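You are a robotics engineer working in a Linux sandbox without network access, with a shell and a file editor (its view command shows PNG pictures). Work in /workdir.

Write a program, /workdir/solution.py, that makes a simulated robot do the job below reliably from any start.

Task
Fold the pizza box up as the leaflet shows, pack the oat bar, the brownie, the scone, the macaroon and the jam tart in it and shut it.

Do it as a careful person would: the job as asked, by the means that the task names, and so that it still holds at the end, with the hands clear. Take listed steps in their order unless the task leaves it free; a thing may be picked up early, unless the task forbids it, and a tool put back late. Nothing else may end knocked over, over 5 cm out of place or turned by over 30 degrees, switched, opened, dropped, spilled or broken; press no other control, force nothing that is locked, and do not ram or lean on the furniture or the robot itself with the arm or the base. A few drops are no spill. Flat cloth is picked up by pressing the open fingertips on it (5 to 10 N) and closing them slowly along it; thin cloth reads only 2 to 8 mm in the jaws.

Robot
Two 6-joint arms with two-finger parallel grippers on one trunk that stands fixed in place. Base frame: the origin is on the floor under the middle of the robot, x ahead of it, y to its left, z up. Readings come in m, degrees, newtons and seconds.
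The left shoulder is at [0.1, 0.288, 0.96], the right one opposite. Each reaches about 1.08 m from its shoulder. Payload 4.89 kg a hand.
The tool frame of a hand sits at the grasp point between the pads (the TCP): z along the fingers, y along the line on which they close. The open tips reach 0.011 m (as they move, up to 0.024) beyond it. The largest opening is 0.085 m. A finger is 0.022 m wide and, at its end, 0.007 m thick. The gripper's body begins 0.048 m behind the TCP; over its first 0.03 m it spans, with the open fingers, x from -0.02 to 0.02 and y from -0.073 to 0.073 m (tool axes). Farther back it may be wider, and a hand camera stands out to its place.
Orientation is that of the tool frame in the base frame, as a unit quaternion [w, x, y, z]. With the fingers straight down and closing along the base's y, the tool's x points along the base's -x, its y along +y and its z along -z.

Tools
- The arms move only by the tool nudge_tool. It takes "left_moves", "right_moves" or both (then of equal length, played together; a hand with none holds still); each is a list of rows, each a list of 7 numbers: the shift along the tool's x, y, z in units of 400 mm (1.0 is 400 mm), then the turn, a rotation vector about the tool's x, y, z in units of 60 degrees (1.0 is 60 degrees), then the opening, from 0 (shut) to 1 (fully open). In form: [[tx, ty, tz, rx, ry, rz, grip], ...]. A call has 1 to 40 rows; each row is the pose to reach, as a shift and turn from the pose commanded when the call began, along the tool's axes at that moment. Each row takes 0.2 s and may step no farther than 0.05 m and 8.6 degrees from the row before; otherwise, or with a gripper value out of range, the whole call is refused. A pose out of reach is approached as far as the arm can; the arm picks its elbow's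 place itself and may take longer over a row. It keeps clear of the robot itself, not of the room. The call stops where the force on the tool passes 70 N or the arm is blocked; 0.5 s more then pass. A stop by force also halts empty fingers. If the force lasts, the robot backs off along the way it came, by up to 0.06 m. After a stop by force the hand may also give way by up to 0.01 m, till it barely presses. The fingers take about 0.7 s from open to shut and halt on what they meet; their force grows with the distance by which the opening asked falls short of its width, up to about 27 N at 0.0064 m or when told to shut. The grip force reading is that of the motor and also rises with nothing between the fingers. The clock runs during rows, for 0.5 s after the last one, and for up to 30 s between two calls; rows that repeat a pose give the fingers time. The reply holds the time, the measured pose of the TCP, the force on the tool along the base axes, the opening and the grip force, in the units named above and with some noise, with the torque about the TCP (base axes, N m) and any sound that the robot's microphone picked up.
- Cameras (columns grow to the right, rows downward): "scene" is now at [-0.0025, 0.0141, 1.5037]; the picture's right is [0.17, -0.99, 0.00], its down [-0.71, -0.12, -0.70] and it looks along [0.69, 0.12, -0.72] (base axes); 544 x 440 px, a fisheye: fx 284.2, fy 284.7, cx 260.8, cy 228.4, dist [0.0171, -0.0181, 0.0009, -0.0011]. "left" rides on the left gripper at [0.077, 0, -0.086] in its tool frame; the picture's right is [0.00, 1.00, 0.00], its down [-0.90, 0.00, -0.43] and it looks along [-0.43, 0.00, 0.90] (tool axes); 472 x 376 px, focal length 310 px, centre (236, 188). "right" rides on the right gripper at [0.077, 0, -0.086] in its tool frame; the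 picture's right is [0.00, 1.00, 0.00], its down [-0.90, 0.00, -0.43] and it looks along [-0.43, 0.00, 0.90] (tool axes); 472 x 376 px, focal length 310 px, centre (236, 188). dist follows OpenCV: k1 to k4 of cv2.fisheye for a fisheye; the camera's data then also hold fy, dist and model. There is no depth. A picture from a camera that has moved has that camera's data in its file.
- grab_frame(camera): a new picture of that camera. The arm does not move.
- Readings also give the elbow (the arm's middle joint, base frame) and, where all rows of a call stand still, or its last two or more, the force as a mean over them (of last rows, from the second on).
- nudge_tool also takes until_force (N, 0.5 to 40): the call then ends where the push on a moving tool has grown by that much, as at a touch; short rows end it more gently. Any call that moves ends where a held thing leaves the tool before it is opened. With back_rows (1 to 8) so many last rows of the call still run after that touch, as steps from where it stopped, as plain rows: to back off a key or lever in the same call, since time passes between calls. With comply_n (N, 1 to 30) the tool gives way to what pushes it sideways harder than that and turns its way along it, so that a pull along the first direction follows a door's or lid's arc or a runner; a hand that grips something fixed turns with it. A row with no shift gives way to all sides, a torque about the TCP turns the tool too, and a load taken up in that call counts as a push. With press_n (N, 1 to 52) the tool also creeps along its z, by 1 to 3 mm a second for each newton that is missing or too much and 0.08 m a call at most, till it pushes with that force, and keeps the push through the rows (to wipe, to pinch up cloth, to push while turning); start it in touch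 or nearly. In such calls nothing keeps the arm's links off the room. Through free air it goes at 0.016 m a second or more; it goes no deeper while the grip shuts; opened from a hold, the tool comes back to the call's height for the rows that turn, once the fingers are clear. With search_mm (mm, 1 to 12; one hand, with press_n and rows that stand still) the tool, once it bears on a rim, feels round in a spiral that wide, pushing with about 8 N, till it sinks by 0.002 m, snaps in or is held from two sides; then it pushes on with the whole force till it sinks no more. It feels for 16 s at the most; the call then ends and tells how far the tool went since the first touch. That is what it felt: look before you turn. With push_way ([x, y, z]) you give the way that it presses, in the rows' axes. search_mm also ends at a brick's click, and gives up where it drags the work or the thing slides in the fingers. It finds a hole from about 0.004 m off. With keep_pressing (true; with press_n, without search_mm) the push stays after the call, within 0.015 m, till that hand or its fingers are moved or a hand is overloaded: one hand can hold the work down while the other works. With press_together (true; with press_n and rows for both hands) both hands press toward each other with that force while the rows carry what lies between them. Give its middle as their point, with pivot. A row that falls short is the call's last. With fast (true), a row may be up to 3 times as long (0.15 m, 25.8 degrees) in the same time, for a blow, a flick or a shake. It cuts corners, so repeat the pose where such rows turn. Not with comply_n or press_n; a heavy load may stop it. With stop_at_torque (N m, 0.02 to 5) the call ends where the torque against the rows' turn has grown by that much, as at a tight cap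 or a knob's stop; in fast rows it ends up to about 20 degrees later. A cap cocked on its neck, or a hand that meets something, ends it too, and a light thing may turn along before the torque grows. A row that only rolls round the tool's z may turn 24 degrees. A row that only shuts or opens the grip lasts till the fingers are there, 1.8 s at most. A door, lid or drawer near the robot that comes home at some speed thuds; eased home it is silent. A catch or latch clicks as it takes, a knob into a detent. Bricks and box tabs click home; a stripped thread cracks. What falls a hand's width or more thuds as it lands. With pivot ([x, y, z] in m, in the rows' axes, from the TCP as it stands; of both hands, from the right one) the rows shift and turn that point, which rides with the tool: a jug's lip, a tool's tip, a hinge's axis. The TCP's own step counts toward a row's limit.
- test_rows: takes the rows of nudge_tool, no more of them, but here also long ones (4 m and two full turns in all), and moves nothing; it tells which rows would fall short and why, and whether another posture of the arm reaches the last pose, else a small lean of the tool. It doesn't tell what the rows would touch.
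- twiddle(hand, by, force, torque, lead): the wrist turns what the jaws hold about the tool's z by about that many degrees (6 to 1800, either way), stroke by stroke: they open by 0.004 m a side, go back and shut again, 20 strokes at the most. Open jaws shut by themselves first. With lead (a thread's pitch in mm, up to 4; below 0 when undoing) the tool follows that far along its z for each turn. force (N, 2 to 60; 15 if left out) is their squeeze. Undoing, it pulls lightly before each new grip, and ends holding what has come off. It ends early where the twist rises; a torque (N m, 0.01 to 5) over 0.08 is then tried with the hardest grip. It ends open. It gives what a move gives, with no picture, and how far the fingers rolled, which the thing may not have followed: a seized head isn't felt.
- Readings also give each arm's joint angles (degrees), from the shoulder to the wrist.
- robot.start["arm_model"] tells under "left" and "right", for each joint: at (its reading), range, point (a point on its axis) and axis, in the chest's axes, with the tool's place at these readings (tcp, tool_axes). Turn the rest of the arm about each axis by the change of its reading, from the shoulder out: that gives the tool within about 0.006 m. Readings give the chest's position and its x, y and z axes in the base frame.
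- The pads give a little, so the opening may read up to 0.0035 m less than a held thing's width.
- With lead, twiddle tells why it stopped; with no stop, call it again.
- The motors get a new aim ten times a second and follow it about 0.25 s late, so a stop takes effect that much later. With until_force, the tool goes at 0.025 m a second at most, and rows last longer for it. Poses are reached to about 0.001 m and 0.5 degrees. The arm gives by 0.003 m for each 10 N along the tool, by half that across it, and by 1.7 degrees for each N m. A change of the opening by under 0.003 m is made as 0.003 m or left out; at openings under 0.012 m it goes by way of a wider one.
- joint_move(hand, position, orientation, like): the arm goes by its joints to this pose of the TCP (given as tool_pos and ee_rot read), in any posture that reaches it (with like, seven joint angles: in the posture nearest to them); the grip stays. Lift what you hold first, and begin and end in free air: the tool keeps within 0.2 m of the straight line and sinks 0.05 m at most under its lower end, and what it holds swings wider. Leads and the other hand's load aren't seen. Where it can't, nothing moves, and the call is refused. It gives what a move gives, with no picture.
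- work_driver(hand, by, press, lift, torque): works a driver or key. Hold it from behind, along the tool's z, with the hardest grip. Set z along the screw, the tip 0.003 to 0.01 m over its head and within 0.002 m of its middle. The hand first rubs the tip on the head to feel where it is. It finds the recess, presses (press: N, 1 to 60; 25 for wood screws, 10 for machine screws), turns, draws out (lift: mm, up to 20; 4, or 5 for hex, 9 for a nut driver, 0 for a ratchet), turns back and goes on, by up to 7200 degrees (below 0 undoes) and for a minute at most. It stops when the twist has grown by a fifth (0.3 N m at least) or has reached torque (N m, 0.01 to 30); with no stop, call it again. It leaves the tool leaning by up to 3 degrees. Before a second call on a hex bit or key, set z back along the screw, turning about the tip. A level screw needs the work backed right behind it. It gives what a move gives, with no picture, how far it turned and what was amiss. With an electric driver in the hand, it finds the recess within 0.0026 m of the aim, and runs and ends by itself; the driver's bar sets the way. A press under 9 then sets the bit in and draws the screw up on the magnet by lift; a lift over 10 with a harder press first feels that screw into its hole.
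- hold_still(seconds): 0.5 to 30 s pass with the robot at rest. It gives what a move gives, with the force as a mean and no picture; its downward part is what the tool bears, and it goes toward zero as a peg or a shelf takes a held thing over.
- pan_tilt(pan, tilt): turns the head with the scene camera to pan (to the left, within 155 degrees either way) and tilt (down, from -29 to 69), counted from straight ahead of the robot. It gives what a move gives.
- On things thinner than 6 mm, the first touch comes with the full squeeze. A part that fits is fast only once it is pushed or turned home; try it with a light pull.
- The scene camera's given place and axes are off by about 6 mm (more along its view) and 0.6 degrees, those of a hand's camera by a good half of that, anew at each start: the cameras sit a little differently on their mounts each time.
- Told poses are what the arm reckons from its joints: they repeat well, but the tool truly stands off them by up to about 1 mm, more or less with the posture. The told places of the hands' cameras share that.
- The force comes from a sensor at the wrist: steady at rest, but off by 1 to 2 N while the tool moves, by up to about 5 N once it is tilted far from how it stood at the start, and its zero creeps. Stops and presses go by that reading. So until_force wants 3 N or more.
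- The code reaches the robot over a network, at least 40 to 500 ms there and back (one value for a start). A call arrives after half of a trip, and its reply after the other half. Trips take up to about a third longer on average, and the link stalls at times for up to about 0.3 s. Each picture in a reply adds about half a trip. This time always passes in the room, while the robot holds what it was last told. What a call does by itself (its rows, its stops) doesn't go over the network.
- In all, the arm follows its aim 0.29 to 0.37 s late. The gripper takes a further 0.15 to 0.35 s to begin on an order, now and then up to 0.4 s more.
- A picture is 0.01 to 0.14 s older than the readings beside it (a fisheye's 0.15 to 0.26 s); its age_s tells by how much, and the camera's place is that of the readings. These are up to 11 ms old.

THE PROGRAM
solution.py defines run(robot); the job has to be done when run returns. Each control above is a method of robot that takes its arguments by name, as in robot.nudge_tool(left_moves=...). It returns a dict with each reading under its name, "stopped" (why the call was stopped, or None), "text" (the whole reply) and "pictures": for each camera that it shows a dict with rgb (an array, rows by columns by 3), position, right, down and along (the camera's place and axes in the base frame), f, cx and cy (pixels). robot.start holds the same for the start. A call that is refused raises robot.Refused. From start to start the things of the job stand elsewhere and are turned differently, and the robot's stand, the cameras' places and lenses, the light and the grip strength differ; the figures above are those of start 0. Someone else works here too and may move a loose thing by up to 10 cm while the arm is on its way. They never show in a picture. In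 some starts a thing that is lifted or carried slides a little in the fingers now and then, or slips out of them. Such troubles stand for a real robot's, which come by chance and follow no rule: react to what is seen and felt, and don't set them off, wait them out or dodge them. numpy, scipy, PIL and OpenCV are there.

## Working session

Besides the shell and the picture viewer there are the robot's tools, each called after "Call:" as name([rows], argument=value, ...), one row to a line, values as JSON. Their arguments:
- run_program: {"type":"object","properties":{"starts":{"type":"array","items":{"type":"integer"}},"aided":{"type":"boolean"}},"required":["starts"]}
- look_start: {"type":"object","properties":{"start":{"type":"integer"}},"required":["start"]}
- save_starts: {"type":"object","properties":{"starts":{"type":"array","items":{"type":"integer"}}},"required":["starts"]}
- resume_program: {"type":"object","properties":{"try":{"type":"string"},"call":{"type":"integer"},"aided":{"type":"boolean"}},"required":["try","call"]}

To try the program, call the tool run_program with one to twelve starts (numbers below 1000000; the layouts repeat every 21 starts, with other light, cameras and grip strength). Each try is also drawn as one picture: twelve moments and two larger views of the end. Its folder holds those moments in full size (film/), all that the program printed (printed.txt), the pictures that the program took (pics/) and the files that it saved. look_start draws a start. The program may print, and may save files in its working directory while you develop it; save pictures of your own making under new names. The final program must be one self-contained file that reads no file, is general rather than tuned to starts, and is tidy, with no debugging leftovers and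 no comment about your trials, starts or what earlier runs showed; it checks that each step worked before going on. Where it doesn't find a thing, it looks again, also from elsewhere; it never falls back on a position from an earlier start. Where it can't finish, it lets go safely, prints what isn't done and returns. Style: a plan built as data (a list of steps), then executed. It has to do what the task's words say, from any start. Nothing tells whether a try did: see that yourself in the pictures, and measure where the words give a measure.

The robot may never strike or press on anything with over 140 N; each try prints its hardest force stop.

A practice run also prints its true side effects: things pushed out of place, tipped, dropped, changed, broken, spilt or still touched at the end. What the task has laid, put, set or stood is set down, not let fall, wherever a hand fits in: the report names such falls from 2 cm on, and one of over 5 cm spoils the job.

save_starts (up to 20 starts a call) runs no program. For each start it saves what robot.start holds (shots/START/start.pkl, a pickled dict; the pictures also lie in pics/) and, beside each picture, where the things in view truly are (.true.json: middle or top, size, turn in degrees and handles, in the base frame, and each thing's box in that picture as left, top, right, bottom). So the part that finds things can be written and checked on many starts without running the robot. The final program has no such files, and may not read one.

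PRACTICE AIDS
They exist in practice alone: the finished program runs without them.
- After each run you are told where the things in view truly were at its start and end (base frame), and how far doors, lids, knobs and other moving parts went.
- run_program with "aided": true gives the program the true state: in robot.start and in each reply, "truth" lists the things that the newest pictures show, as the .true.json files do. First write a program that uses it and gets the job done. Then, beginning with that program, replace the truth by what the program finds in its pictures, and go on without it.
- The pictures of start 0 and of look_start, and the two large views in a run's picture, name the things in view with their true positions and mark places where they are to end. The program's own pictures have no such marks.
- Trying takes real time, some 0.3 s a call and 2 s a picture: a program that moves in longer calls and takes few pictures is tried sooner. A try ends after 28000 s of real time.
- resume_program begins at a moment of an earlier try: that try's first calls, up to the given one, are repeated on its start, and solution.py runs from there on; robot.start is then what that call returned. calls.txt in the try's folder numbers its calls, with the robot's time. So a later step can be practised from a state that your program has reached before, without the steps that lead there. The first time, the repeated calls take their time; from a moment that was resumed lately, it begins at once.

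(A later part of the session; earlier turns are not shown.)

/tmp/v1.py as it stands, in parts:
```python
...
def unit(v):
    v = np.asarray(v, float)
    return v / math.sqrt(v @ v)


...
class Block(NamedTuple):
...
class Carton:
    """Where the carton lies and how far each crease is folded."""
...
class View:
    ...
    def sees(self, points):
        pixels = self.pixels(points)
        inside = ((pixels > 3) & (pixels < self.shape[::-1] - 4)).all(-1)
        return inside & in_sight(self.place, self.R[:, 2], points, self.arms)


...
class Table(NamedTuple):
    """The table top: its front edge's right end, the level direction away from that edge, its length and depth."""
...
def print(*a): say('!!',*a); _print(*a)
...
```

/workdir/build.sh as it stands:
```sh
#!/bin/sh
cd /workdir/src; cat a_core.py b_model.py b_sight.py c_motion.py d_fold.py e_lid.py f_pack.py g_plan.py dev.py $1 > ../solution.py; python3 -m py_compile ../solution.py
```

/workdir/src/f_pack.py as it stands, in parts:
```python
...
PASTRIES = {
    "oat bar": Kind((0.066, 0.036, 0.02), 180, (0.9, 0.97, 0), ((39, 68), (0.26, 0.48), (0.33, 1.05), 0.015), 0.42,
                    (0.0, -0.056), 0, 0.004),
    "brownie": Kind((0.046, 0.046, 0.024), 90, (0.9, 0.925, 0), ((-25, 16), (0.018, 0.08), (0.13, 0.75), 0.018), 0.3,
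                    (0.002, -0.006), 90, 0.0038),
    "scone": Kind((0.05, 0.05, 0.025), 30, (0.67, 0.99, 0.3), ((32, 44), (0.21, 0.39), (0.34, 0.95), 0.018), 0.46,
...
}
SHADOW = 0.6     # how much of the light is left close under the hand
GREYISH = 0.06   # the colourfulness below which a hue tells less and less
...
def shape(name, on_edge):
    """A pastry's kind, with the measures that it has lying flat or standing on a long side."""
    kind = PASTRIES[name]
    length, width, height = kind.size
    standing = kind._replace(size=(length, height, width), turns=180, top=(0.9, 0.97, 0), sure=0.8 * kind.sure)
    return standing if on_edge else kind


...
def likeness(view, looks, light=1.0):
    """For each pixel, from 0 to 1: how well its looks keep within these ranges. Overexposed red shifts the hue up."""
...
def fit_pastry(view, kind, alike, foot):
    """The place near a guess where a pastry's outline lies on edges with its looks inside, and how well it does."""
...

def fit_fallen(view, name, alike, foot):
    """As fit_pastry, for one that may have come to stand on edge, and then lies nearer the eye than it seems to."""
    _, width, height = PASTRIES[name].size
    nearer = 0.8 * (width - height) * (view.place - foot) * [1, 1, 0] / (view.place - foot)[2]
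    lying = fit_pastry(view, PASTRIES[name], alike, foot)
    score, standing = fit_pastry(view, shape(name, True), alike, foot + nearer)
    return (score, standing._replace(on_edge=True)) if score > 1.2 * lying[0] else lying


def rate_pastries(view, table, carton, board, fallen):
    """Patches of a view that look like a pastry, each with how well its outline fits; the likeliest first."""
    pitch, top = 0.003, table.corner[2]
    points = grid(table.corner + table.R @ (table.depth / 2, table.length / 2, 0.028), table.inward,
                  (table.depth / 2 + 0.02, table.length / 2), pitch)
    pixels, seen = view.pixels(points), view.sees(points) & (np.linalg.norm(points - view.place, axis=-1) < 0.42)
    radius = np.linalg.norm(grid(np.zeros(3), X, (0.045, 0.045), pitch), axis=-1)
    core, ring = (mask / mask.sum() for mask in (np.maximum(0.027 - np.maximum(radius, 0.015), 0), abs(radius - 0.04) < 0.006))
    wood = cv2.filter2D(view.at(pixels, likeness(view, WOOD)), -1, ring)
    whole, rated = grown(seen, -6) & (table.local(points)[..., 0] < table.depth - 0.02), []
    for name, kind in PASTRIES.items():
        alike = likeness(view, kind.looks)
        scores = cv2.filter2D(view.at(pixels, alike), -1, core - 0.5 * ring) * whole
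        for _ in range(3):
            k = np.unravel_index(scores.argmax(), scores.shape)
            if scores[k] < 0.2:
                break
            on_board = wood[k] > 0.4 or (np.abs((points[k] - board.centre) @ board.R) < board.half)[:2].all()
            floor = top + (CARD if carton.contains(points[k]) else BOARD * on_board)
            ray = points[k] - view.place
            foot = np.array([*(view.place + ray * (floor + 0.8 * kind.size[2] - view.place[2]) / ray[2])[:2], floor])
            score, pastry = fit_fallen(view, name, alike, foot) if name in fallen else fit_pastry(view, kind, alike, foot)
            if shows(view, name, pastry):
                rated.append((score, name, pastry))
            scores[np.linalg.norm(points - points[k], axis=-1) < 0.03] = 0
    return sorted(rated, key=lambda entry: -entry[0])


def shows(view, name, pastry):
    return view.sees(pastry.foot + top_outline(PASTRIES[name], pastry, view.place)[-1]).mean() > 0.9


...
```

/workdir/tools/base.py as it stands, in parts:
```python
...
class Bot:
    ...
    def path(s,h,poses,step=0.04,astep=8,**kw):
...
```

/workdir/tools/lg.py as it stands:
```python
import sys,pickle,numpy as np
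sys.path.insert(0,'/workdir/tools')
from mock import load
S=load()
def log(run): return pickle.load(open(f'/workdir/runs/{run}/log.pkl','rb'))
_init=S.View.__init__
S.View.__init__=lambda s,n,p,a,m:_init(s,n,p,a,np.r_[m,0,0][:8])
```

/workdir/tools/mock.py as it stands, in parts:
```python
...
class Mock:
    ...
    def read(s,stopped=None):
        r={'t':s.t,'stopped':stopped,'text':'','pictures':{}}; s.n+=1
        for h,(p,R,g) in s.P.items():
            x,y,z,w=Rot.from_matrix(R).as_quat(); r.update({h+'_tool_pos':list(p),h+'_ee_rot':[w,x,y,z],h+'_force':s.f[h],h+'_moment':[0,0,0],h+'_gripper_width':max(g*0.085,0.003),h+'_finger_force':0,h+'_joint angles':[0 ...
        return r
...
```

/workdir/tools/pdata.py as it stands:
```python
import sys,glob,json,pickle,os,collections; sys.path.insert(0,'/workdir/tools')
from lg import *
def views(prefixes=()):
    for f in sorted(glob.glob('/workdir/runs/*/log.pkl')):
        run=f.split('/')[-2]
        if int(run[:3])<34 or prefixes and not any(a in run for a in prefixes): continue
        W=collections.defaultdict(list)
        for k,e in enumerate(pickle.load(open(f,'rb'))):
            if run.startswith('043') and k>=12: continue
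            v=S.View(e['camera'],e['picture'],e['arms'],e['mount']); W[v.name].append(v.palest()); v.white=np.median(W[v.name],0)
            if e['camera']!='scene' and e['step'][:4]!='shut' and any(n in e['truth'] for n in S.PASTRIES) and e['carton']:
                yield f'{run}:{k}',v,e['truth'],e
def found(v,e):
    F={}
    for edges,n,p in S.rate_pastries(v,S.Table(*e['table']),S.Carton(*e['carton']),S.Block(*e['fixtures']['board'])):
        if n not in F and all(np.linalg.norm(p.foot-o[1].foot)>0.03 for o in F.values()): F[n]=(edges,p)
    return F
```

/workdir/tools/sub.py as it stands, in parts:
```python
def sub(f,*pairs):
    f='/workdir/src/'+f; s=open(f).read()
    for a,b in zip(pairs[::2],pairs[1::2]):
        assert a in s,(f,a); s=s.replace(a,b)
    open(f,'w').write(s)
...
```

```bash
cd /workdir && sed -n 224,353p src/a_core.py; ls runs/065_start422; cat runs/065_start422/printed.txt | head -40
```

```text
class Rig:
    """Turns poses in the base frame into the robot's relative rows and keeps the last readings."""

    def __init__(self, robot):
        self.robot = robot
        self.reading = robot.start
        self.offset = {hand: np.zeros(3) for hand in HANDS}
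        self.aim = {hand: self.measured(hand, min(1.0, self.width(hand) / STROKE)) for hand in HANDS}
        self.trail = {hand: [] for hand in HANDS}
        self.clicks = 0

    def measured(self, hand, grip=0.0):
        w, x, y, z = self.reading[hand + "_ee_rot"]
        return Pose(self.place(hand), Rotation.from_quat([x, y, z, w]).as_matrix(), grip)

    def place(self, hand):
        return np.array(self.reading[hand + "_tool_pos"], float) + self.offset[hand]

    def correct(self, hand, offset):
        """Note by how much a tool stands off the place that its arm tells."""
        self.aim[hand] = self.aim[hand].shifted(offset - self.offset[hand])
        self.offset[hand] = offset

    def force(self, hand):
        return np.array(self.reading[hand + "_force"], float)

    def width(self, hand):
        return self.reading[hand + "_gripper_width"]

    def tip_height(self, hand):
        now = self.measured(hand)
        return now.p[2] - tip_reach(now.R, -Z, self.aim[hand].grip)

    def settle(self, hand):
        """In free air: take over the measured pose if stops or presses have shifted the commanded one."""
        aim = self.aim[hand]
        now = self.measured(hand, aim.grip)
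        if np.linalg.norm(now.p - aim.p) > 0.0012 or degrees_between(now.R, aim.R) > 0.7:
            self.aim[hand] = now

    def take(self, reply):
        self.reading = reply
        self.clicks += sum(line.count("click") for line in reply["text"].splitlines() if line.startswith("heard"))

    def rows(self, hand, poses):
        origin = self.aim[hand]
        return [[*(origin.R.T @ (p - origin.p) / 0.4).tolist(),
                 *(Rotation.from_matrix(origin.R.T @ R).as_rotvec(degrees=True) / 60).tolist(), float(grip)]
                for p, R, grip in poses]

    def move_both(self, ways):
        """Take both hands, in step, through poses that lie close together."""
        self.take(self.robot.nudge_tool(**{hand + "_moves": self.rows(hand, poses) for hand, poses in ways.items()}))
        for hand, poses in ways.items():
            self.aim[hand] = self.measured(hand, poses[-1].grip) if self.reading["stopped"] else poses[-1]
            self.trail[hand] += poses
        if self.reading["stopped"]:
            raise Failed(f"the hands were stopped: {self.reading['stopped']}")

    def move(self, hand, poses, step=0.04, dwell=0, check=None, **options):
        """Go through the poses in straight lines. Returns whether a touch that was asked for ended it.
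        With check, the grip stays as it is, and check is called whenever the load seems to have left it."""
        rows, last = [], self.aim[hand]
        for pose in poses:
            twist = Rotation.from_matrix(last.R.T @ pose.R).as_rotvec()
            count = max(1, math.ceil(np.linalg.norm(pose.p - last.p) / step - 1e-6),
                        math.ceil(math.degrees(np.linalg.norm(twist)) / 8.2))
            grip = self.aim[hand].grip if check else pose.grip
            rows += [Pose(last.p + (pose.p - last.p) * t, last.R @ cv2.Rodrigues(twist * t)[0], grip)
                     for t in np.arange(1, count + 1) / count]
            last = pose
        rows += rows[-1:] * dwell
        for first in range(0, len(rows), 40):
            part = rows[first:first + 40]
            self.take(self.robot.nudge_tool(**{hand + "_moves": self.rows(hand, part)}, **options))
            why = self.reading["stopped"] or ("out of reach" in self.reading["text"] and "out of reach")
            if not why:
                self.aim[hand] = part[-1]
                self.trail[hand] += part
                continue
            reached = min(range(len(part)), key=lambda k: np.linalg.norm(part[k].p - self.place(hand)))
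            self.aim[hand] = now = self.measured(hand, part[reached].grip)
            self.trail[hand] += part[:reached]
            if "left the tool" in why:
                if check:
                    check()
                return self.move(hand, rows[first + reached:], step, check=check, **options)
            if "limit" in why:
                self.aim[OTHER[hand]] = self.measured(OTHER[hand], self.aim[OTHER[hand]].grip)
            if "blocked" in why or "reach" in why:
                raise Blocked(f"the {hand} hand was stopped: {why}")
            if "until_force" in options and "limit" not in why:
                self.aim[hand] = Pose(now.p, part[-1].R, now.grip)
                return True
            raise Failed(f"the {hand} hand was stopped: {why}")
        return False

    def shift(self, hand, by, **options):
        return self.move(hand, [self.aim[hand].shifted(by)], **options)

    def grip(self, hand, opening, **options):
        self.move(hand, [self.aim[hand].opened(opening)], **options)

    def feels_load(self, hand):
        """Whether the fingers press on something."""
        for _ in range(3):
            self.wait(0.5)
            say("grip force", self.reading[hand + "_finger_force"])
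            if self.reading[hand + "_finger_force"] > 0.6:
                return True
        return False

    def press(self, hand, newtons, aside=0.0, **options):
        push_way = (self.aim[hand].R.T @ -Z).tolist()
        self.move(hand, [self.aim[hand].shifted(aside)] * 8, press_n=newtons, push_way=push_way, **options)

    def wait(self, seconds):
        self.take(self.robot.hold_still(seconds=seconds))

    def picture(self, camera):
        """A picture taken once arm and head have come to rest."""
        self.wait(0.6)
        return self.robot.grab_frame(camera=camera)["pictures"][camera]

    def back_out(self, hand, height):
        """Go back along the way the hand came until it is at this height."""
        if self.aim[hand].p[2] < height:
            way = list(itertools.takewhile(lambda pose: pose.p[2] < height, reversed(self.trail[hand])))
            self.move(hand, way[:120], step=0.02)
            self.shift(hand, max(height - self.aim[hand].p[2], 0) * Z, step=0.02)
calls.txt
film
film.png
log.pkl
pics
printed.txt
snaps.pkl
solution.py
trace.txt
pack the brownie: the brownie is not between the fingers
The box is folded, packed and shut.
```

```bash
cd /workdir && for r in 438 422 433; do echo == $r; grep -m1 -A22 '# pack brownie' runs/065_start$r/trace.txt | cut -c1-230; done; echo == 446;  grep -m1 -A22 '# pack jam' runs/065_start446/trace.txt | cut -c1-230
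```

```text
== 438
   # pack brownie left (0, 270, 0, 0, 1, 0) 0.74 [0.    0.002 0.   ] -2.0
450 1124.4 left move_pastry<pack n1  p[0.8753, 0.4264, 0.8539] F[-0.1, -1.2, 1.0] w0.0645 g0.0 oF[0.0, -0.0, 0.0]  
451 1126.0 left lower<move_pastry<pack n4  p[0.8753, 0.4263, 0.8078] F[-0.2, -1.0, 0.4] w0.0645 g0.0 oF[-0.0, -0.0, 0.0]  
452 1130.2 left lower<move_pastry<pack n17 {'until_force': 3.5} p[0.876, 0.4265, 0.7737] F[-0.2, -1.1, 0.9] w0.0645 g0.1 oF[0.0, -0.0, 0.0]  
   # down [ 0.0005 -0.0001 -0.0002] [-0.2 -1.1  0.9]
453 1132.4 left grip<move_pastry<pack n5  p[0.876, 0.4266, 0.7737] F[-0.3, -1.2, 0.8] w0.0423 g0.0 oF[0.0, -0.0, 0.0]  
454 1133.7 left move_pastry<pack n3  p[0.8755, 0.4268, 0.828] F[-0.5, -1.0, 0.4] w0.0423 g0.1 oF[-0.0, -0.0, 0.0]  
455 1134.9 hold_still wait<feels_load<still_held<move_pastry<pack
grip force 0.1
456 1136.0 hold_still wait<feels_load<still_held<move_pastry<pack
grip force 0.1
457 1137.1 hold_still wait<feels_load<still_held<move_pastry<pack
grip force 0.0
458 1138.3 hold_still wait<_view<still_held<move_pastry<pack
459  grab_frame _view<still_held<move_pastry<pack
   # held? 0.283773
!! pack the brownie: the brownie is not between the fingers
460 1139.5 left back_out<withdraw n1  p[0.8754, 0.4267, 0.8401] F[-0.1, -0.6, 0.0] w0.0423 g0.1 oF[0.0, 0.0, 0.0]  
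461 1143.7 left park<find_again n17  p[0.4394, 0.42, 1.2391] F[0.2, -1.3, 0.7] w0.0423 g0.0 oF[0.0, -0.0, 1.0]  
462 1145.7 right park<find_again n6  p[0.4409, -0.4207, 1.2394] F[0.3, -0.2, -0.4] w0.0852 g0.1 oF[1.0, -2.0, 1.0]  
463 1146.9 pan_tilt head_view<clear_view<find_again
464 1148.1 hold_still wait<_view<head_view<clear_view<find_again
465  grab_frame _view<head_view<clear_view<find_again
== 422
   # pack brownie left (0, 270, 0, 0, 1, 0) 0.79 [-0.0025  0.      0.    ] -1.0
437 1126.4 left move_pastry<pack n1  p[0.9473, 0.4031, 0.8523] F[0.1, 0.7, 0.1] w0.0642 g0.1 oF[-0.0, -0.0, 0.0]  
438 1128.1 left lower<move_pastry<pack n4  p[0.9471, 0.4031, 0.8062] F[0.3, -0.4, 0.6] w0.0642 g0.1 oF[-1.0, -0.0, 0.0]  
439 1132.4 left lower<move_pastry<pack n17 {'until_force': 3.5} p[0.9471, 0.4033, 0.7724] F[-0.2, 0.6, 0.4] w0.0642 g0.0 oF[-0.0, 0.0, 0.0]  
   # down [-0.0004  0.0004 -0.0002] [-0.2  0.6  0.4]
440 1134.7 left grip<move_pastry<pack n5  p[0.9471, 0.4033, 0.7728] F[0.2, 0.5, 1.0] w0.0429 g1.4 oF[-1.0, -0.0, 0.0]  
441 1136.2 left move_pastry<pack n3  p[0.947, 0.403, 0.8268] F[-0.1, 0.4, -0.4] w0.0429 g1.4 oF[-0.0, -0.0, 0.0]  
442 1137.4 hold_still wait<feels_load<still_held<move_pastry<pack
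grip force 1.6
443 1139.7 left move_pastry<pack n30  p[0.8952, 0.3333, 0.8268] F[0.4, 0.6, -0.1] w0.0426 g0.0 oF[-0.0, -0.0, 1.0] stopped in row 8 (left hand): the held thing left the tool; the commanded pose is now the measured one 
444 1140.9 hold_still wait<feels_load<still_held<move_pastry
grip force 0.1
445 1142.1 hold_still wait<feels_load<still_held<move_pastry
grip force 0.0
446 1143.3 hold_still wait<feels_load<still_held<move_pastry
grip force 0.1
447 1144.6 hold_still wait<_view<still_held<move_pastry
448  grab_frame _view<still_held<move_pastry<pack
   # held? 0.6828177
449 1150.7 left move_pastry<pack n24  p[0.7387, 0.1232, 0.8271] F[0.9, 0.6, 0.0] w0.0426 g0.2 oF[-1.0, -0.0, 1.0]  
450 1152.0 hold_still wait<_view<glance<move_pastry<pack
451  grab_frame _view<glance<move_pastry<pack
     glance scene True 0.002
== 433
   # pack brownie left (180, 180, 24, 0, 0, 0) 0.69 [ 0.     -0.0015  0.    ] 1.0
431 1153.5 left move_pastry<pack n1  p[0.7354, 0.5383, 0.856] F[-0.9, -1.6, 0.7] w0.0643 g0.0 oF[0.0, -0.0, 0.0]  
432 1155.2 left lower<move_pastry<pack n4  p[0.7352, 0.5374, 0.8106] F[-0.7, -1.5, 1.2] w0.0643 g0.1 oF[0.0, -0.0, 0.0]  
433 1159.6 left lower<move_pastry<pack n17 {'until_force': 3.5} p[0.7352, 0.5379, 0.7762] F[-0.6, -1.9, 0.8] w0.0643 g0.0 oF[0.0, -0.0, 0.0]  
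   # down [0.0004 0.0002 0.0001] [-0.6 -1.9  0.8]
434 1161.9 left grip<move_pastry<pack n5  p[0.7352, 0.5379, 0.7764] F[-0.9, -1.4, 1.6] w0.0428 g1.9 oF[0.0, -0.0, 0.0]  
435 1163.7 left move_pastry<pack n3  p[0.7351, 0.5378, 0.8298] F[-1.0, -1.4, 0.3] w0.0425 g0.1 oF[0.0, -0.0, 0.0] stopped in row 3 (left hand): the held thing left the tool; the commanded pose is now the measured one 
436 1165.0 hold_still wait<feels_load<still_held<move_pastry
grip force 0.1
437 1166.4 hold_still wait<feels_load<still_held<move_pastry
grip force 0.1
438 1167.7 hold_still wait<feels_load<still_held<move_pastry
grip force 0.1
439 1169.2 hold_still wait<_view<still_held<move_pastry
440  grab_frame _view<still_held<move_pastry<pack
   # held? 0.19231585
!! pack the brownie: the brownie is not between the fingers
441 1170.8 left back_out<withdraw n1  p[0.7352, 0.5378, 0.8408] F[-0.4, -1.2, -0.2] w0.0425 g0.0 oF[0.0, -0.0, 0.0]  
442 1174.8 left park<find_again n15  p[0.4391, 0.4194, 1.2398] F[0.2, -0.6, 0.4] w0.0425 g0.1 oF[0.0, -0.0, 0.0]  
443 1177.8 right park<find_again n6  p[0.441, -0.4194, 1.2404] F[0.0, -0.5, 0.4] w0.0847 g0.0 oF[0.0, -0.0, 0.0]  
444 1179.1 pan_tilt head_view<clear_view<find_again
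445 1180.6 hold_still wait<_view<head_view<clear_view<find_again
446  grab_frame _view<head_view<clear_view<find_again
== 446
   # pack jam tart left (0, 90, 0, 0, 0, 0) 0.98 [-0.0005  0.      0.    ] 0.0
530 1252.5 left move_pastry<pack n1  p[0.9241, 0.4177, 0.8523] F[-0.5, 0.9, 0.9] w0.0672 g0.1 oF[0.0, -0.0, -1.0]  
531 1254.0 left lower<move_pastry<pack n4  p[0.9245, 0.4175, 0.8062] F[0.2, 0.8, 0.8] w0.0672 g0.0 oF[0.0, -0.0, -1.0]  
532 1258.1 left lower<move_pastry<pack n17 {'until_force': 3.5} p[0.9242, 0.4171, 0.7722] F[0.3, 1.3, 0.9] w0.0672 g0.1 oF[0.0, -0.0, -1.0]  
   # down [ 0.     -0.0007 -0.0005] [0.3 1.3 0.9]
533 1260.2 left grip<move_pastry<pack n5  p[0.9242, 0.417, 0.7727] F[0.7, 0.6, 2.5] w0.0451 g1.5 oF[0.0, -0.0, -1.0]  
534 1261.5 left move_pastry<pack n3  p[0.9244, 0.4172, 0.8262] F[0.2, 0.9, 0.4] w0.0451 g1.0 oF[0.0, -1.0, -1.0]  
535 1262.6 hold_still wait<feels_load<still_held<move_pastry<pack
grip force 0.8
536 1266.9 left move_pastry<pack n18  p[0.7371, 0.1815, 0.8266] F[0.1, 1.5, 0.8] w0.0444 g0.1 oF[0.0, -1.0, -1.0] stopped in row 18 (left hand): the held thing left the tool; the commanded pose is now the measured one 
537 1268.0 hold_still wait<feels_load<still_held<move_pastry
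grip force 0.0
538 1269.1 hold_still wait<feels_load<still_held<move_pastry
grip force 0.1
539 1270.1 hold_still wait<feels_load<still_held<move_pastry
grip force 0.1
540 1271.3 hold_still wait<_view<still_held<move_pastry
541  grab_frame _view<still_held<move_pastry<pack
   # held? 0.14551687
!! pack the jam tart: the jam tart is not between the fingers
542 1272.3 left back_out<withdraw n1  p[0.7372, 0.1815, 0.8394] F[0.2, 1.1, 0.2] w0.0444 g0.0 oF[0.0, -0.0, -1.0]  
543 1276.3 left park<find_again n16  p[0.4397, 0.4198, 1.2399] F[0.0, 1.0, 1.0] w0.0444 g0.1 oF[0.0, -0.0, -1.0]  
544 1278.3 right park<find_again n6  p[0.4391, -0.4203, 1.2394] F[0.1, -0.4, -0.8] w0.0852 g0.0 oF[0.0, 0.0, 1.0]  
```

```bash
cd /workdir && for d in $(ls runs | awk -F_ '!s[$1]++'); do f=runs/$d/solution.py; if grep -q '"brownie"' $f; then echo "$d $(grep -A1 -E '^\s+"(brownie|scone|jam tart)":' $f | grep -oE '0\.00[0-9]+\),?$' | tr -d '\n') $(grep -n 'squeeze\|SQUEEZE' $f | grep -v 'squeeze: float' | head -2 | cut -c1-150 | tr '\n' '|')"; fi; done | cut -c1-330; ls /workdir /workdir/*.md 2>/dev/null
```

```text
034_start0  1344:    """Roll the inner wall over with one finger while the other backs the front wall, squeeze it and click it home."""|1658:def squeeze(rig, hand, width):|
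035_start20  1344:    """Roll the inner wall over with one finger while the other backs the front wall, squeeze it and click it home."""|1658:def squeeze(rig, hand, width):|
036_start20  1344:    """Roll the inner wall over with one finger while the other backs the front wall, squeeze it and click it home."""|1658:def squeeze(rig, hand, width):|
037_start20  1344:    """Roll the inner wall over with one finger while the other backs the front wall, squeeze it and click it home."""|1658:def squeeze(rig, hand, width):|
038_start10  1344:    """Roll the inner wall over with one finger while the other backs the front wall, squeeze it and click it home."""|1658:def squeeze(rig, hand, width):|
039_start10  1344:    """Roll the inner wall over with one finger while the other backs the front wall, squeeze it and click it home."""|1658:def squeeze(rig, hand, width):|
040_start10  1344:    """Roll the inner wall over with one finger while the other backs the front wall, squeeze it and click it home."""|1658:def squeeze(rig, hand, width):|
041_start14  1375:    """Roll the inner wall over with one finger while the other backs the front wall, squeeze it and click it home."""|1707:def squeeze(rig, hand, width):|
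042_start10  1375:    """Roll the inner wall over with one finger while the other backs the front wall, squeeze it and click it home."""|1707:def squeeze(rig, hand, width):|
043_start31  1375:    """Roll the inner wall over with one finger while the other backs the front wall, squeeze it and click it home."""|1707:def squeeze(rig, hand, width):|
044_start20  1375:    """Roll the inner wall over with one finger while the other backs the front wall, squeeze it and click it home."""|1707:def squeeze(rig, hand, width):|
045_start20  1380:    """Roll the inner wall over with one finger while the other backs the front wall, squeeze it and click it home."""|1713:def squeeze(rig, hand, width):|
046_start20  1380:    """Roll the inner wall over with one finger while the other backs the front wall, squeeze it and click it home."""|1713:def squeeze(rig, hand, width):|
047_start2  296:    def squeeze(self, hand, opening, steps):|304:            say("squeeze", round(self.aim[hand].grip * STROKE, 4), self.width(hand), forces)|
048_start5  296:    def squeeze(self, hand, opening, steps):|304:            say("squeeze", round(self.aim[hand].grip * STROKE, 4), self.width(hand), forces)|
049_start5  302:    def squeeze(self, hand, opening, steps):|310:            say("squeeze", round(self.aim[hand].grip * STROKE, 4), self.width(hand), forces)|
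050_start14 0.0052),0.0062),0.0062), 1452:    """Roll the inner wall over with one finger while the other backs the front wall, squeeze it and click it home."""|1998:        rig.grip(hand, carry[0].grip + (short - kind.squeeze) / STROKE, dwell=2)|
051_start105 0.0052),0.0062),0.0062), 1457:    """Roll the inner wall over with one finger while the other backs the front wall, squeeze it and click it home."""|2009:        rig.grip(hand, carry[0].grip + (short - kind.squeeze) / STROKE, dwell=2)|
052_start0 0.0052),0.0062),0.0062), 1457:    """Roll the inner wall over with one finger while the other backs the front wall, squeeze it and click it home."""|2009:        rig.grip(hand, carry[0].grip + (short - kind.squeeze) / STROKE, dwell=2)|
053_start0 0.0052),0.0062),0.0062), 1457:    """Roll the inner wall over with one finger while the other backs the front wall, squeeze it and click it home."""|2009:        rig.grip(hand, carry[0].grip + (short - kind.squeeze) / STROKE, dwell=2)|
054_start212 0.003),0.0042),0.0045), 1480:    """Roll the inner wall over with one finger while the other backs the front wall, squeeze it and click it home."""|2104:    rig.grip(hand, carry[0].grip - kind.squeeze / STROKE, dwell=4)|
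055_start315 0.003),0.0042),0.0045), 1484:    """Roll the inner wall over with one finger while the other backs the front wall, squeeze it and click it home."""|2111:    rig.grip(hand, carry[0].grip - kind.squeeze / STROKE, dwell=4)|
056_start360 0.0038),0.0042),0.0045), 1511:    """Roll the inner wall over with one finger while the other backs the front wall, squeeze it and click it home."""|2149:    rig.grip(hand, carry[0].grip - kind.squeeze / STROKE, dwell=4)|
057_start369 0.0038),0.0042),0.0045), 1511:    """Roll the inner wall over with one finger while the other backs the front wall, squeeze it and click it home."""|2149:    rig.grip(hand, carry[0].grip - kind.squeeze / STROKE, dwell=4)|
058_start420 0.0038),0.0042),0.0045), 1516:    """Roll the inner wall over with one finger while the other backs the front wall, squeeze it and click it home."""|2156:    rig.grip(hand, carry[0].grip - kind.squeeze / STROKE, dwell=4)|
061_start371 0.0038),0.0042),0.0045), 1527:    """Roll the inner wall over with one finger while the other backs the front wall, squeeze it and click it home."""|2186:    rig.grip(hand, carry[0].grip - kind.squeeze / STROKE, dwell=4)|
062_start371 0.0038),0.0042),0.0045), 1527:    """Roll the inner wall over with one finger while the other backs the front wall, squeeze it and click it home."""|2188:    rig.grip(hand, carry[0].grip - kind.squeeze / STROKE, dwell=4)|
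063_start360 0.0038),0.0042),0.0045), 1537:    """Roll the inner wall over with one finger while the other backs the front wall, squeeze it and click it home."""|2221:    rig.grip(hand, carry[0].grip - kind.squeeze / STROKE, dwell=4)|
064_start360 0.0038),0.0042),0.0045), 1537:    """Roll the inner wall over with one finger while the other backs the front wall, squeeze it and click it home."""|2221:    rig.grip(hand, carry[0].grip - kind.squeeze / STROKE, dwell=4)|
065_start422 0.0038),0.0042),0.0045), 1540:    """Roll the inner wall over with one finger while the other backs the front wall, squeeze it and click it home."""|2224:    rig.grip(hand, carry[0].grip - kind.squeeze / STROKE, dwell=4)|
/workdir:
__pycache__
build.sh
final.sh
pics
runs
shots
solution.py
src
start0
tools
viewgrep: runs/002_start1/solution.py: No such file or directory
```

```bash
cd /workdir && for r in runs/050_* runs/051_* runs/052* runs/053* runs/054* runs/055* runs/056*; do [ -f $r/trace.txt ] && echo "${r#runs/}: $(grep -A9 '# pack' $r/trace.txt | grep -E '# pack|grip<move_pastry' | sed -E 's/.*# pack ([a-z ]+) (left|right) \(([^)]*)\).*/\1/; s/.* w0\.0([0-9]+) (g[0-9.]+) .*/\1\2/' | tr '\n' ' ') $(grep -c 'not between' $r/trace.txt)"; done | cut -c1-260; grep -c "not between" runs/057*/printed.txt runs/058*/printed.txt; grep -h "not between" runs/05[4-8]*/printed.txt | sort | uniq -c
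```

```text
050_start14:  0
050_start5:  0
051_start105: oat bar 692g0.2 664g0.7 644g5.5 brownie 472g0.1 424g1.3 452g1.8 412g2.2 scone 5g0.0 472g1.1 44g2.9 macaroon 468g0.0 44g0.4 436g6.2 jam tart jam tart 492g0.0 436g2.7 436g2.2  0
051_start106: oat bar 691g0.1 664g0.0 643g3.1 brownie 472g0.1 445g0.4 413g2.1 scone 499g0.0 472g0.8 445g2.1 445g2.5 macaroon 472g0.2 445g0.2 435g5.4 jam tart 493g0.1 44g3.4 435g2.6  0
051_start108: oat bar 693g0.2 665g0.0 644g2.7 brownie 473g0.0 416g1.6 416g2.1 scone 504g0.1 553g1.0 473g0.4 448g1.7 macaroon 473g0.1 444g0.0 437g5.5 jam tart 493g0.1 56g0.3 465g0.5 444g1.1  0
051_start110: oat bar 392g0.0 364g0.0 329g0.0 329g0.3 oat bar 392g0.0 364g0.1 333g0.0 oat bar 392g0.1 364g0.1 333g0.1 oat bar 392g0.1 36g0.1 333g0.0 oat bar 392g0.1 364g0.1 333g0.1  5
051_start111: oat bar 391g0.2 363g0.0 425g0.1 332g2.1 brownie 471g0.3 428g1.6 409g2.7 scone 505g0.1 459g1.8 44g3.4 macaroon 471g0.2 443g0.1 431g7.8 jam tart 493g0.1 456g1.4 428g2.5  0
051_start112:  0
051_start113: oat bar 693g0.1 659g0.0 645g3.5 brownie 468g0.0 443g1.3 407g3.6 scone 5g0.2 473g1.1 441g2.4 macaroon 473g0.0 443g0.1 433g9.0 jam tart 487g0.0 464g0.7 433g2.7  0
051_start114: oat bar 692g0.1 665g0.3 644g3.4 brownie 471g0.0 416g2.4 416g2.3 scone 504g0.1 481g0.0 481g0.7 46g4.0 437g2.1 macaroon 471g0.0 444g0.0 428g6.3 jam tart 492g0.0 465g0.0 467g0.8 428g2.5  0
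051_start116: oat bar 688g0.1 66g0.7 648g2.8 brownie 471g0.1 443g0.0 45g0.8 409g2.3 scone 505g0.0 471g1.0 443g2.4 macaroon 468g0.0 443g0.2 437g5.6 jam tart 493g0.1 453g14.4 443g2.1  0
051_start119:  0
051_start121: oat bar 696g0.1 667g0.0 635g7.6 728g0.2 641g2.1 brownie 473g0.0 423g1.3 403g2.7 scone 505g0.1 473g0.7 473g0.7 452g0.9 447g1.2 macaroon 473g0.0 444g0.1 432g8.6 jam tart 493g0.0 452g0.8 432g2.6  0
051_start125: oat bar 692g0.1 665g0.0 642g3.9 brownie 471g0.0 445g1.1 41g1.9 scone 502g0.1 475g0.8 448g2.8 macaroon 471g0.0 445g0.2 437g6.0 jam tart 49g0.1 551g1.6 464g0.4 437g2.1  0
052_start0:  0
052_start1:  0
052_start10:  0
052_start105:  0
052_start106:  0
052_start110:  0
052_start111:  0
052_start18:  0
052_start2:  0
052_start4:  0
052_start5:  0
052_start6:  0
053_start0:  0
053_start1:  0
053_start10:  0
053_start105:  0
053_start106:  0
053_start110:  0
053_start111:  0
053_start18:  0
053_start2:  0
053_start4:  0
053_start5:  0
053_start6:  0
054_start212: oat bar 721g0.0 64g4.2 brownie 427g1.4 scone 451g2.3 macaroon 413g0.1 macaroon 437g6.1 jam tart 448g1.9  1
054_start213: oat bar 64g4.4 brownie 36g8.6 432g0.9 scone 467g0.7 macaroon 436g4.9  0
054_start214: oat bar 34g10.9 brownie 437g0.7 scone 453g1.4 macaroon 428g8.2 jam tart 439g1.6  0
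054_start220: oat bar 641g4.1 brownie 432g1.6 432g1.0 scone 464g0.9 macaroon 435g4.6 jam tart 452g1.5  0
054_start222: oat bar 636g5.5 brownie 44g0.9 435g1.0 scone 464g1.5 464g1.0 macaroon 435g4.8 jam tart 452g2.0  0
054_start223: oat bar 641g4.7 brownie 441g1.1 brownie 435g1.4 scone 435g16.2 455g1.5 macaroon 435g4.0 jam tart 452g1.4  1
054_start224: oat bar 343g6.6 brownie 432g0.1 432g0.3 scone 463g2.4 46g0.9 macaroon 432g5.8 jam tart 452g1.7  0
054_start225: oat bar oat bar 645g4.1 brownie 441g1.1 441g0.9 scone 42g13.0 macaroon 435g3.3 jam tart 453g1.0  0
054_start226: oat bar 653g3.3 635g5.4 brownie 425g1.6 scone 455g1.4 macaroon 435g7.4 jam tart 452g1.8 jam tart 452g0.9  1
054_start227: oat bar 344g7.6 brownie 428g1.4 scone 448g2.8 macaroon 431g5.2 jam tart 451g1.6  0
054_start228: oat bar 343g7.7 brownie 416g2.1 scone 451g1.7 macaroon 435g4.8 jam tart 451g1.6  0
054_start229: oat bar 64g5.4 brownie 424g1.1 scone 46g1.0 macaroon 432g4.1 jam tart 448g0.6  0
055_start315: oat bar 639g4.4 brownie 432g1.1 scone 468g0.6 468g0.5 macaroon 432g6.8 jam tart 453g1.7  0
055_start316: oat bar 636g5.4 brownie 436g0.0 44g0.9 brownie brownie 444g0.1 44g0.2 scone 448g2.2 macaroon 436g5.0 jam tart 448g1.5  0
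055_start318: oat bar 624g0.1 oat bar 64g0.0 62g2.3 brownie 425g1.0 scone 456g1.4 macaroon 433g9.3 jam tart 445g1.7  0
055_start320: oat bar 341g10.4 brownie 432g1.2 428g0.9 scone 464g1.4 macaroon 432g8.3 jam tart 445g1.6  0
055_start322: oat bar 346g9.8 brownie 435g1.2 scone 467g0.8 467g1.1 macaroon 432g6.6 jam tart 451g1.9  0
055_start329:  0
055_start331: oat bar 64g4.4 brownie 435g1.2 scone 465g1.6 465g1.2 macaroon 432g4.6 jam tart 452g2.0  0
055_start335: oat bar 644g3.4 brownie 436g1.2 scone 554g0.7 465g1.4 macaroon 436g3.9 jam tart 545g0.1 452g1.0  0
055_start339: oat bar 64g5.6 brownie 424g0.9 scone 456g1.8 macaroon 436g8.3 jam tart 452g1.3  0
055_start350:  0
055_start352: oat bar 645g4.6 brownie 435g1.1 432g1.0 scone 465g0.5 macaroon 435g4.0 jam tart 475g3.6 455g0.6 455g0.9  0
055_start356: oat bar 64g5.7 brownie 435g0.1 441g0.1 scone 488g0.1 464g1.6 macaroon 435g7.1 jam tart 448g1.5  0
056_start360: oat bar 64g5.0 brownie 428g0.9 scone 496g0.0 464g1.4 scone 46g0.7 macaroon 436g6.7 jam tart 452g1.5  1
056_start363: oat bar oat bar 343g8.0 brownie 429g1.5 scone 455g1.4 macaroon 432g8.4 jam tart 449g1.5  0
056_start365: oat bar 64g5.1 brownie 428g1.8 scone 464g1.2 464g1.1 macaroon 436g5.1 jam tart 452g1.6  0
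056_start366: oat bar 641g5.0 brownie 429g1.3 scone 484g7.0 464g1.4 macaroon 432g4.3 jam tart 447g1.1  0
056_start368: oat bar 631g6.6 brownie 425g1.7 scone 451g1.2 macaroon 432g8.9 macaroon 432g5.6 jam tart 451g1.2  1
056_start369: oat bar 645g4.4 brownie 428g1.3 scone 485g6.3 467g1.3 macaroon 435g4.5 jam tart 452g1.7  0
056_start371: oat bar 343g8.5 brownie 428g1.4 scone 449g1.9 macaroon 435g5.1 jam tart 452g1.9  0
056_start372: oat bar 64g5.3 brownie 424g0.0 brownie 421g1.6 scone 451g1.1 macaroon 432g9.1 jam tart 448g0.9 448g0.3  1
056_start373: oat bar 644g4.7 brownie 424g1.4 scone 464g0.8 macaroon 436g4.3 jam tart 452g1.1 jam tart 456g1.5  1
056_start377: oat bar 641g4.6 brownie 427g1.2 scone 473g1.7 473g3.6 463g1.2 macaroon 437g5.4 jam tart 451g0.8 451g0.6  0
056_start392: oat bar 34g10.6 brownie 429g1.8 scone 455g1.8 macaroon 432g7.7 jam tart 439g1.8  0
056_start413: oat bar 346g7.9 brownie 429g1.3 scone 456g1.8 macaroon 433g8.8 jam tart 448g1.3  1
runs/057_start369/printed.txt:0
runs/058_start420/printed.txt:0
runs/058_start422/printed.txt:0
runs/058_start423/printed.txt:1
runs/058_start424/printed.txt:1
runs/058_start430/printed.txt:0
runs/058_start433/printed.txt:0
runs/058_start434/printed.txt:0
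runs/058_start436/printed.txt:0
runs/058_start437/printed.txt:0
runs/058_start438/printed.txt:0
runs/058_start439/printed.txt:1
runs/058_start440/printed.txt:1
      4 pack the brownie: the brownie is not between the fingers
      3 pack the jam tart: the jam tart is not between the fingers
      3 pack the macaroon: the macaroon is not between the fingers
      2 pack the scone: the scone is not between the fingers
```

```bash
cd /workdir && cp -r src /tmp/src_065b && python3 - <<'E'
import sys; sys.path.insert(0,'tools')
from sub import *
sub('f_pack.py',
'''SHADOW = 0.6 ''','''SIDES = {        # the looks of the sides, where these are unlike the top
    "scone": ((48, 64), (0.15, 0.32), (0.4, 0.95), 0.035),
    "jam tart": ((45, 58), (0.26, 0.46), (0.4, 1.0), 0.01),
}
SHADOW = 0.6 ''',
'''    standing = kind._replace(size=(length, height, width), turns=180, top=(0.9, 0.97, 0), sure=0.8 * kind.sure)
''','''    standing = kind._replace(size=(length, height, width), turns=180, top=(0.9 if kind.turns >= 90 else 0.7, 0.97, 0),
                             looks=SIDES.get(name, kind.looks), sure=0.3)
''')
s=open('src/f_pack.py').read()
a=s.index('def fit_fallen'); b=s.index('def rate_pastries')
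s=s[:a]+s[b:]
s=s.replace('''    for name, kind in PASTRIES.items():
        alike = likeness(view, kind.looks)
''','''    for name, on_edge in [(name, False) for name in PASTRIES] + [(name, True) for name in fallen]:
        kind = shape(name, on_edge)
        alike = likeness(view, kind.looks)
''').replace('''            score, pastry = fit_fallen(view, name, alike, foot) if name in fallen else fit_pastry(view, kind, alike, foot)
            if shows(view, name, pastry):
                rated.append((score, name, pastry))
''','''            score, pastry = fit_pastry(view, kind, alike, foot)
            if shows(view, name, pastry):
                rated.append((score / 1.2 if on_edge else score, name, pastry._replace(on_edge=on_edge)))
''')
open('src/f_pack.py','w').write(s)
E
./build.sh; cat > /tmp/ev2.py <<'E'
import sys,os,time; sys.path.insert(0,'/workdir/tools')
from pdata import *
def entries(v,e,fallen): return S.rate_pastries(v,S.Table(*e['table']),S.Carton(*e['carton']),S.Block(*e['fixtures']['board']),fallen)
for tag,v,T,e in views(sys.argv[1:]):
    for nm in S.PASTRIES:
        t=T.get(nm)
        if not t or not 60<t['tilt']<120 or t['centre'][2]>0.79: continue
        c=np.array(t['centre']); 
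        if not v.sees(c[None]).all() or not 0.2<np.linalg.norm(c-v.place)<0.42: continue
        R=entries(v,e,[nm]); own=[(round(float(s),2),p.on_edge,((p.foot-c)[:2]*1000).round().tolist(),round(float(p.yaw))) for s,n,p in R if n==nm and s>0.1]
        oth=[(n,round(float(s),2)) for s,n,p in R if n!=nm and np.linalg.norm((p.foot-c)[:2])<0.03 and s>0.15]
        print(tag,nm,'slant',round(np.degrees(np.arccos(S.unit(v.place-c)[2]))),'yaw',t['yaw'],own,oth)
E
python3 /tmp/ev2.py 065_start446 063_start360 064_ 058_ 062_ | cut -c1-200; python3 -c "
import sys; sys.path.insert(0,'tools')
from lg import *
print(log('065_start446')[-1]['fixtures']['board'], {n:t['centre'] for n,t in log('065_start446')[46]['truth'].items() if n in S.PASTRIES})"
```

```text
063_start360:16 scone slant 11 yaw -173.0 [(0.54, True, [-1.0, 4.0], -1), (0.34, True, [40.0, 66.0], 140), (0.32, False, [80.0, -23.0], 0), (0.23, False, [84.0, -19.0], 0), (0.2, False, [61.0, -33.0],
063_start360:17 scone slant 15 yaw -173.0 [(0.51, True, [-2.0, 2.0], 3), (0.47, True, [35.0, 58.0], 44), (0.28, False, [69.0, -37.0], 0), (0.27, False, [82.0, -24.0], 0), (0.18, True, [52.0, -30.0], 4
063_start360:18 scone slant 20 yaw -173.0 [(0.55, True, [2.0, 7.0], 3), (0.33, True, [38.0, 74.0], 135), (0.3, False, [70.0, -38.0], 0), (0.21, False, [62.0, -33.0], 0), (0.15, False, [80.0, -10.0], 0
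063_start360:20 scone slant 20 yaw -173.0 [(0.54, True, [1.0, 7.0], 2), (0.33, True, [38.0, 74.0], 135), (0.28, False, [63.0, -28.0], 0), (0.2, False, [62.0, -33.0], 0), (0.14, False, [80.0, -10.0], 0
063_start360:22 scone slant 26 yaw -173.0 [(0.36, True, [1.0, 12.0], 4), (0.32, False, [68.0, -35.0], 0), (0.32, True, [46.0, 77.0], 73), (0.22, False, [62.0, -33.0], 0), (0.16, False, [80.0, -10.0], 
063_start360:24 scone slant 18 yaw -173.0 [(0.62, True, [-2.0, 2.0], 2), (0.27, False, [81.0, -22.0], 0), (0.27, False, [67.0, -37.0], 0), (0.19, True, [48.0, -32.0], 83), (0.11, False, [59.0, -48.0],
064_start363:10 brownie slant 9 yaw -102.0 [(0.42, True, [1.0, 3.0], 83), (0.22, False, [1.0, 4.0], 27), (0.15, False, [-13.0, -34.0], 38), (0.13, True, [-24.0, -17.0], 36)] []
064_start363:11 brownie slant 13 yaw -102.0 [(0.47, True, [-0.0, 1.0], 78), (0.24, True, [106.0, 201.0], 62), (0.21, False, [3.0, 5.0], 3), (0.15, False, [76.0, 225.0], -1), (0.12, True, [76.0, 201.0]
064_start363:12 brownie slant 11 yaw -102.0 [(0.45, True, [-0.0, 0.0], 74), (0.25, False, [2.0, 0.0], 86), (0.17, True, [19.0, 205.0], -1), (0.13, False, [12.0, 228.0], 0)] []
064_start363:13 brownie slant 1 yaw -102.0 [(0.43, True, [-1.0, 0.0], 78), (0.23, False, [-3.0, 1.0], 87), (0.2, True, [-161.0, 206.0], 24)] []
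064_start363:16 oat bar slant 8 yaw 95.0 [(0.79, True, [0.0, -0.0], 95), (0.37, True, [-75.0, 45.0], 5), (0.31, False, [-85.0, 41.0], 20), (0.21, False, [6.0, -0.0], 94), (0.12, False, [-11.0, -164.0]
064_start363:17 oat bar slant 10 yaw 95.0 [(0.69, True, [0.0, 1.0], 95), (0.28, True, [-7.0, 91.0], 110), (0.24, True, [-60.0, 44.0], 111), (0.2, False, [5.0, 1.0], 95), (0.18, False, [-82.0, 40.0], 1
064_start365:10 brownie slant 9 yaw -176.0 [(0.47, True, [-0.0, 2.0], 87), (0.26, False, [2.0, -3.0], 52), (0.17, True, [-93.0, 187.0], -1)] []
064_start365:11 brownie slant 12 yaw -176.0 [(0.38, True, [-1.0, -0.0], 90), (0.21, True, [-120.0, 178.0], -1), (0.18, False, [6.0, 2.0], 80), (0.12, True, [-68.0, 178.0], 0)] []
064_start366:10 brownie slant 10 yaw 56.0 [(0.51, True, [-1.0, 1.0], 12), (0.29, False, [1.0, -12.0], 12), (0.13, True, [-18.0, 80.0], 62), (0.1, False, [-35.0, 72.0], 62)] []
064_start366:11 brownie slant 13 yaw 56.0 [(0.34, True, [-4.0, -0.0], 12), (0.19, False, [6.0, -8.0], 8), (0.12, True, [-41.0, 215.0], 172)] []
065_start446:79 jam tart slant 32 yaw 138.0 [(0.51, True, [1.0, 6.0], 172), (0.46, True, [50.0, -128.0], 8), (0.18, True, [87.0, -63.0], 2)] [('oat bar', 0.23)]
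065_start446:81 jam tart slant 6 yaw 138.0 [(0.67, True, [1.0, -0.0], 167), (0.35, True, [60.0, -117.0], 4), (0.25, True, [39.0, -118.0], 1)] [('oat bar', 0.2)]
065_start446:82 jam tart slant 15 yaw 138.0 [(0.64, True, [2.0, 2.0], 164), (0.2, True, [98.0, -56.0], 111), (0.17, True, [-1.0, -71.0], 19)] [('oat bar', 0.28)]
065_start446:84 jam tart slant 4 yaw 138.0 [(0.67, True, [2.0, -1.0], 167), (0.57, True, [53.0, -117.0], 168), (0.35, True, [25.0, -114.0], 88)] [('oat bar', 0.21)]
065_start446:86 jam tart slant 19 yaw 138.0 [(0.71, True, [3.0, -0.0], 162), (0.4, True, [41.0, -113.0], 155), (0.21, True, [99.0, -54.0], 105)] [('oat bar', 0.22)]
065_start446:89 jam tart slant 24 yaw 138.0 [(0.69, True, [2.0, -3.0], 170), (0.17, True, [9.0, -56.0], 63)] [('oat bar', 0.25)]
065_start446:91 jam tart slant 23 yaw 138.0 [(0.65, True, [3.0, 2.0], 160), (0.24, True, [57.0, -124.0], 2), (0.18, True, [94.0, -60.0], 160)] [('oat bar', 0.19)]
065_start446:97 jam tart slant 31 yaw 138.0 [(0.66, True, [4.0, 1.0], 164), (0.51, True, [61.0, -121.0], 167), (0.26, True, [4.0, -73.0], 2)] [('oat bar', 0.23)]
065_start446:100 jam tart slant 4 yaw 138.0 [(0.68, True, [2.0, -1.0], 166), (0.57, True, [52.0, -117.0], 167), (0.25, True, [93.0, -58.0], 160)] [('oat bar', 0.21)]
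065_start446:102 jam tart slant 14 yaw 138.0 [(0.64, True, [2.0, -0.0], 165), (0.51, True, [57.0, -120.0], 8), (0.22, True, [98.0, -53.0], 104)] [('oat bar', 0.19)]
065_start446:105 jam tart slant 24 yaw 138.0 [(0.7, True, [2.0, -3.0], 170), (0.18, True, [9.0, -57.0], 58)] [('oat bar', 0.26)]
065_start446:107 jam tart slant 23 yaw 138.0 [(0.64, True, [3.0, 2.0], 161), (0.23, True, [57.0, -124.0], 0), (0.18, True, [93.0, -59.0], 156)] [('oat bar', 0.2)]
065_start446:113 jam tart slant 15 yaw 138.0 [(0.54, True, [49.0, -115.0], -3), (0.53, True, [0.0, -0.0], 166), (0.38, True, [18.0, -110.0], 94)] [('oat bar', 0.2)]
065_start446:116 jam tart slant 13 yaw 138.0 [(0.61, True, [2.0, 2.0], 167), (0.58, True, [52.0, -122.0], 2), (0.37, True, [31.0, -114.0], 28)] [('oat bar', 0.23)]
065_start446:118 jam tart slant 24 yaw 138.0 [(0.6, True, [3.0, 2.0], 161), (0.23, True, [94.0, -60.0], 171), (0.22, True, [65.0, -123.0], 5)] [('oat bar', 0.19)]
065_start446:121 jam tart slant 11 yaw 138.0 [(0.73, True, [3.0, -1.0], 165), (0.21, True, [99.0, -51.0], 111), (0.2, True, [2.0, -67.0], 16)] [('oat bar', 0.22)]
065_start446:123 jam tart slant 23 yaw 138.0 [(0.65, True, [3.0, 2.0], 160), (0.24, True, [57.0, -124.0], 0), (0.19, True, [93.0, -60.0], 157)] [('oat bar', 0.2)]
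065_start446:129 jam tart slant 16 yaw 138.0 [(0.6, True, [52.0, -124.0], 2), (0.54, True, [3.0, 2.0], 166), (0.4, True, [28.0, -115.0], 38)] [('oat bar', 0.21)]
065_start446:132 jam tart slant 24 yaw 138.0 [(0.59, True, [3.0, 1.0], 161), (0.2, True, [72.0, -117.0], 93), (0.18, True, [94.0, -60.0], 169)] [('oat bar', 0.17)]
065_start446:134 jam tart slant 25 yaw 138.0 [(0.57, True, [4.0, 2.0], 161), (0.22, True, [64.0, -117.0], 142), (0.16, True, [94.0, -60.0], 160)] [('oat bar', 0.17)]
065_start446:137 jam tart slant 29 yaw 138.0 [(0.66, True, [1.0, -5.0], 172), (0.54, True, [52.0, -110.0], 178), (0.22, True, [100.0, -43.0], 106)] [('oat bar', 0.31)]
065_start446:139 jam tart slant 33 yaw 138.0 [(0.4, True, [59.0, -124.0], -4), (0.37, True, [2.0, 4.0], 157), (0.3, True, [41.0, -123.0], 7)] []
(array([0.83245349, 0.4553467 , 0.75785164]), array([[ 0.73165826, -0.68167161,  0.        ],
       [ 0.68167161,  0.73165826,  0.        ],
       [ 0.        ,  0.        ,  1.        ]]), array([0.08621978, 0.12940362, 0.02      ]), 0.0) {'oat bar': [0.769, 0.463, 0.76], 'brownie': [0.836, 0.389, 0.762], 'scone': [0.805, 0.547, 0.763], 'macaroon': [0.866, 0.484, 0.763], 'jam tart': [0.924, 0.417, 0.76]}
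```

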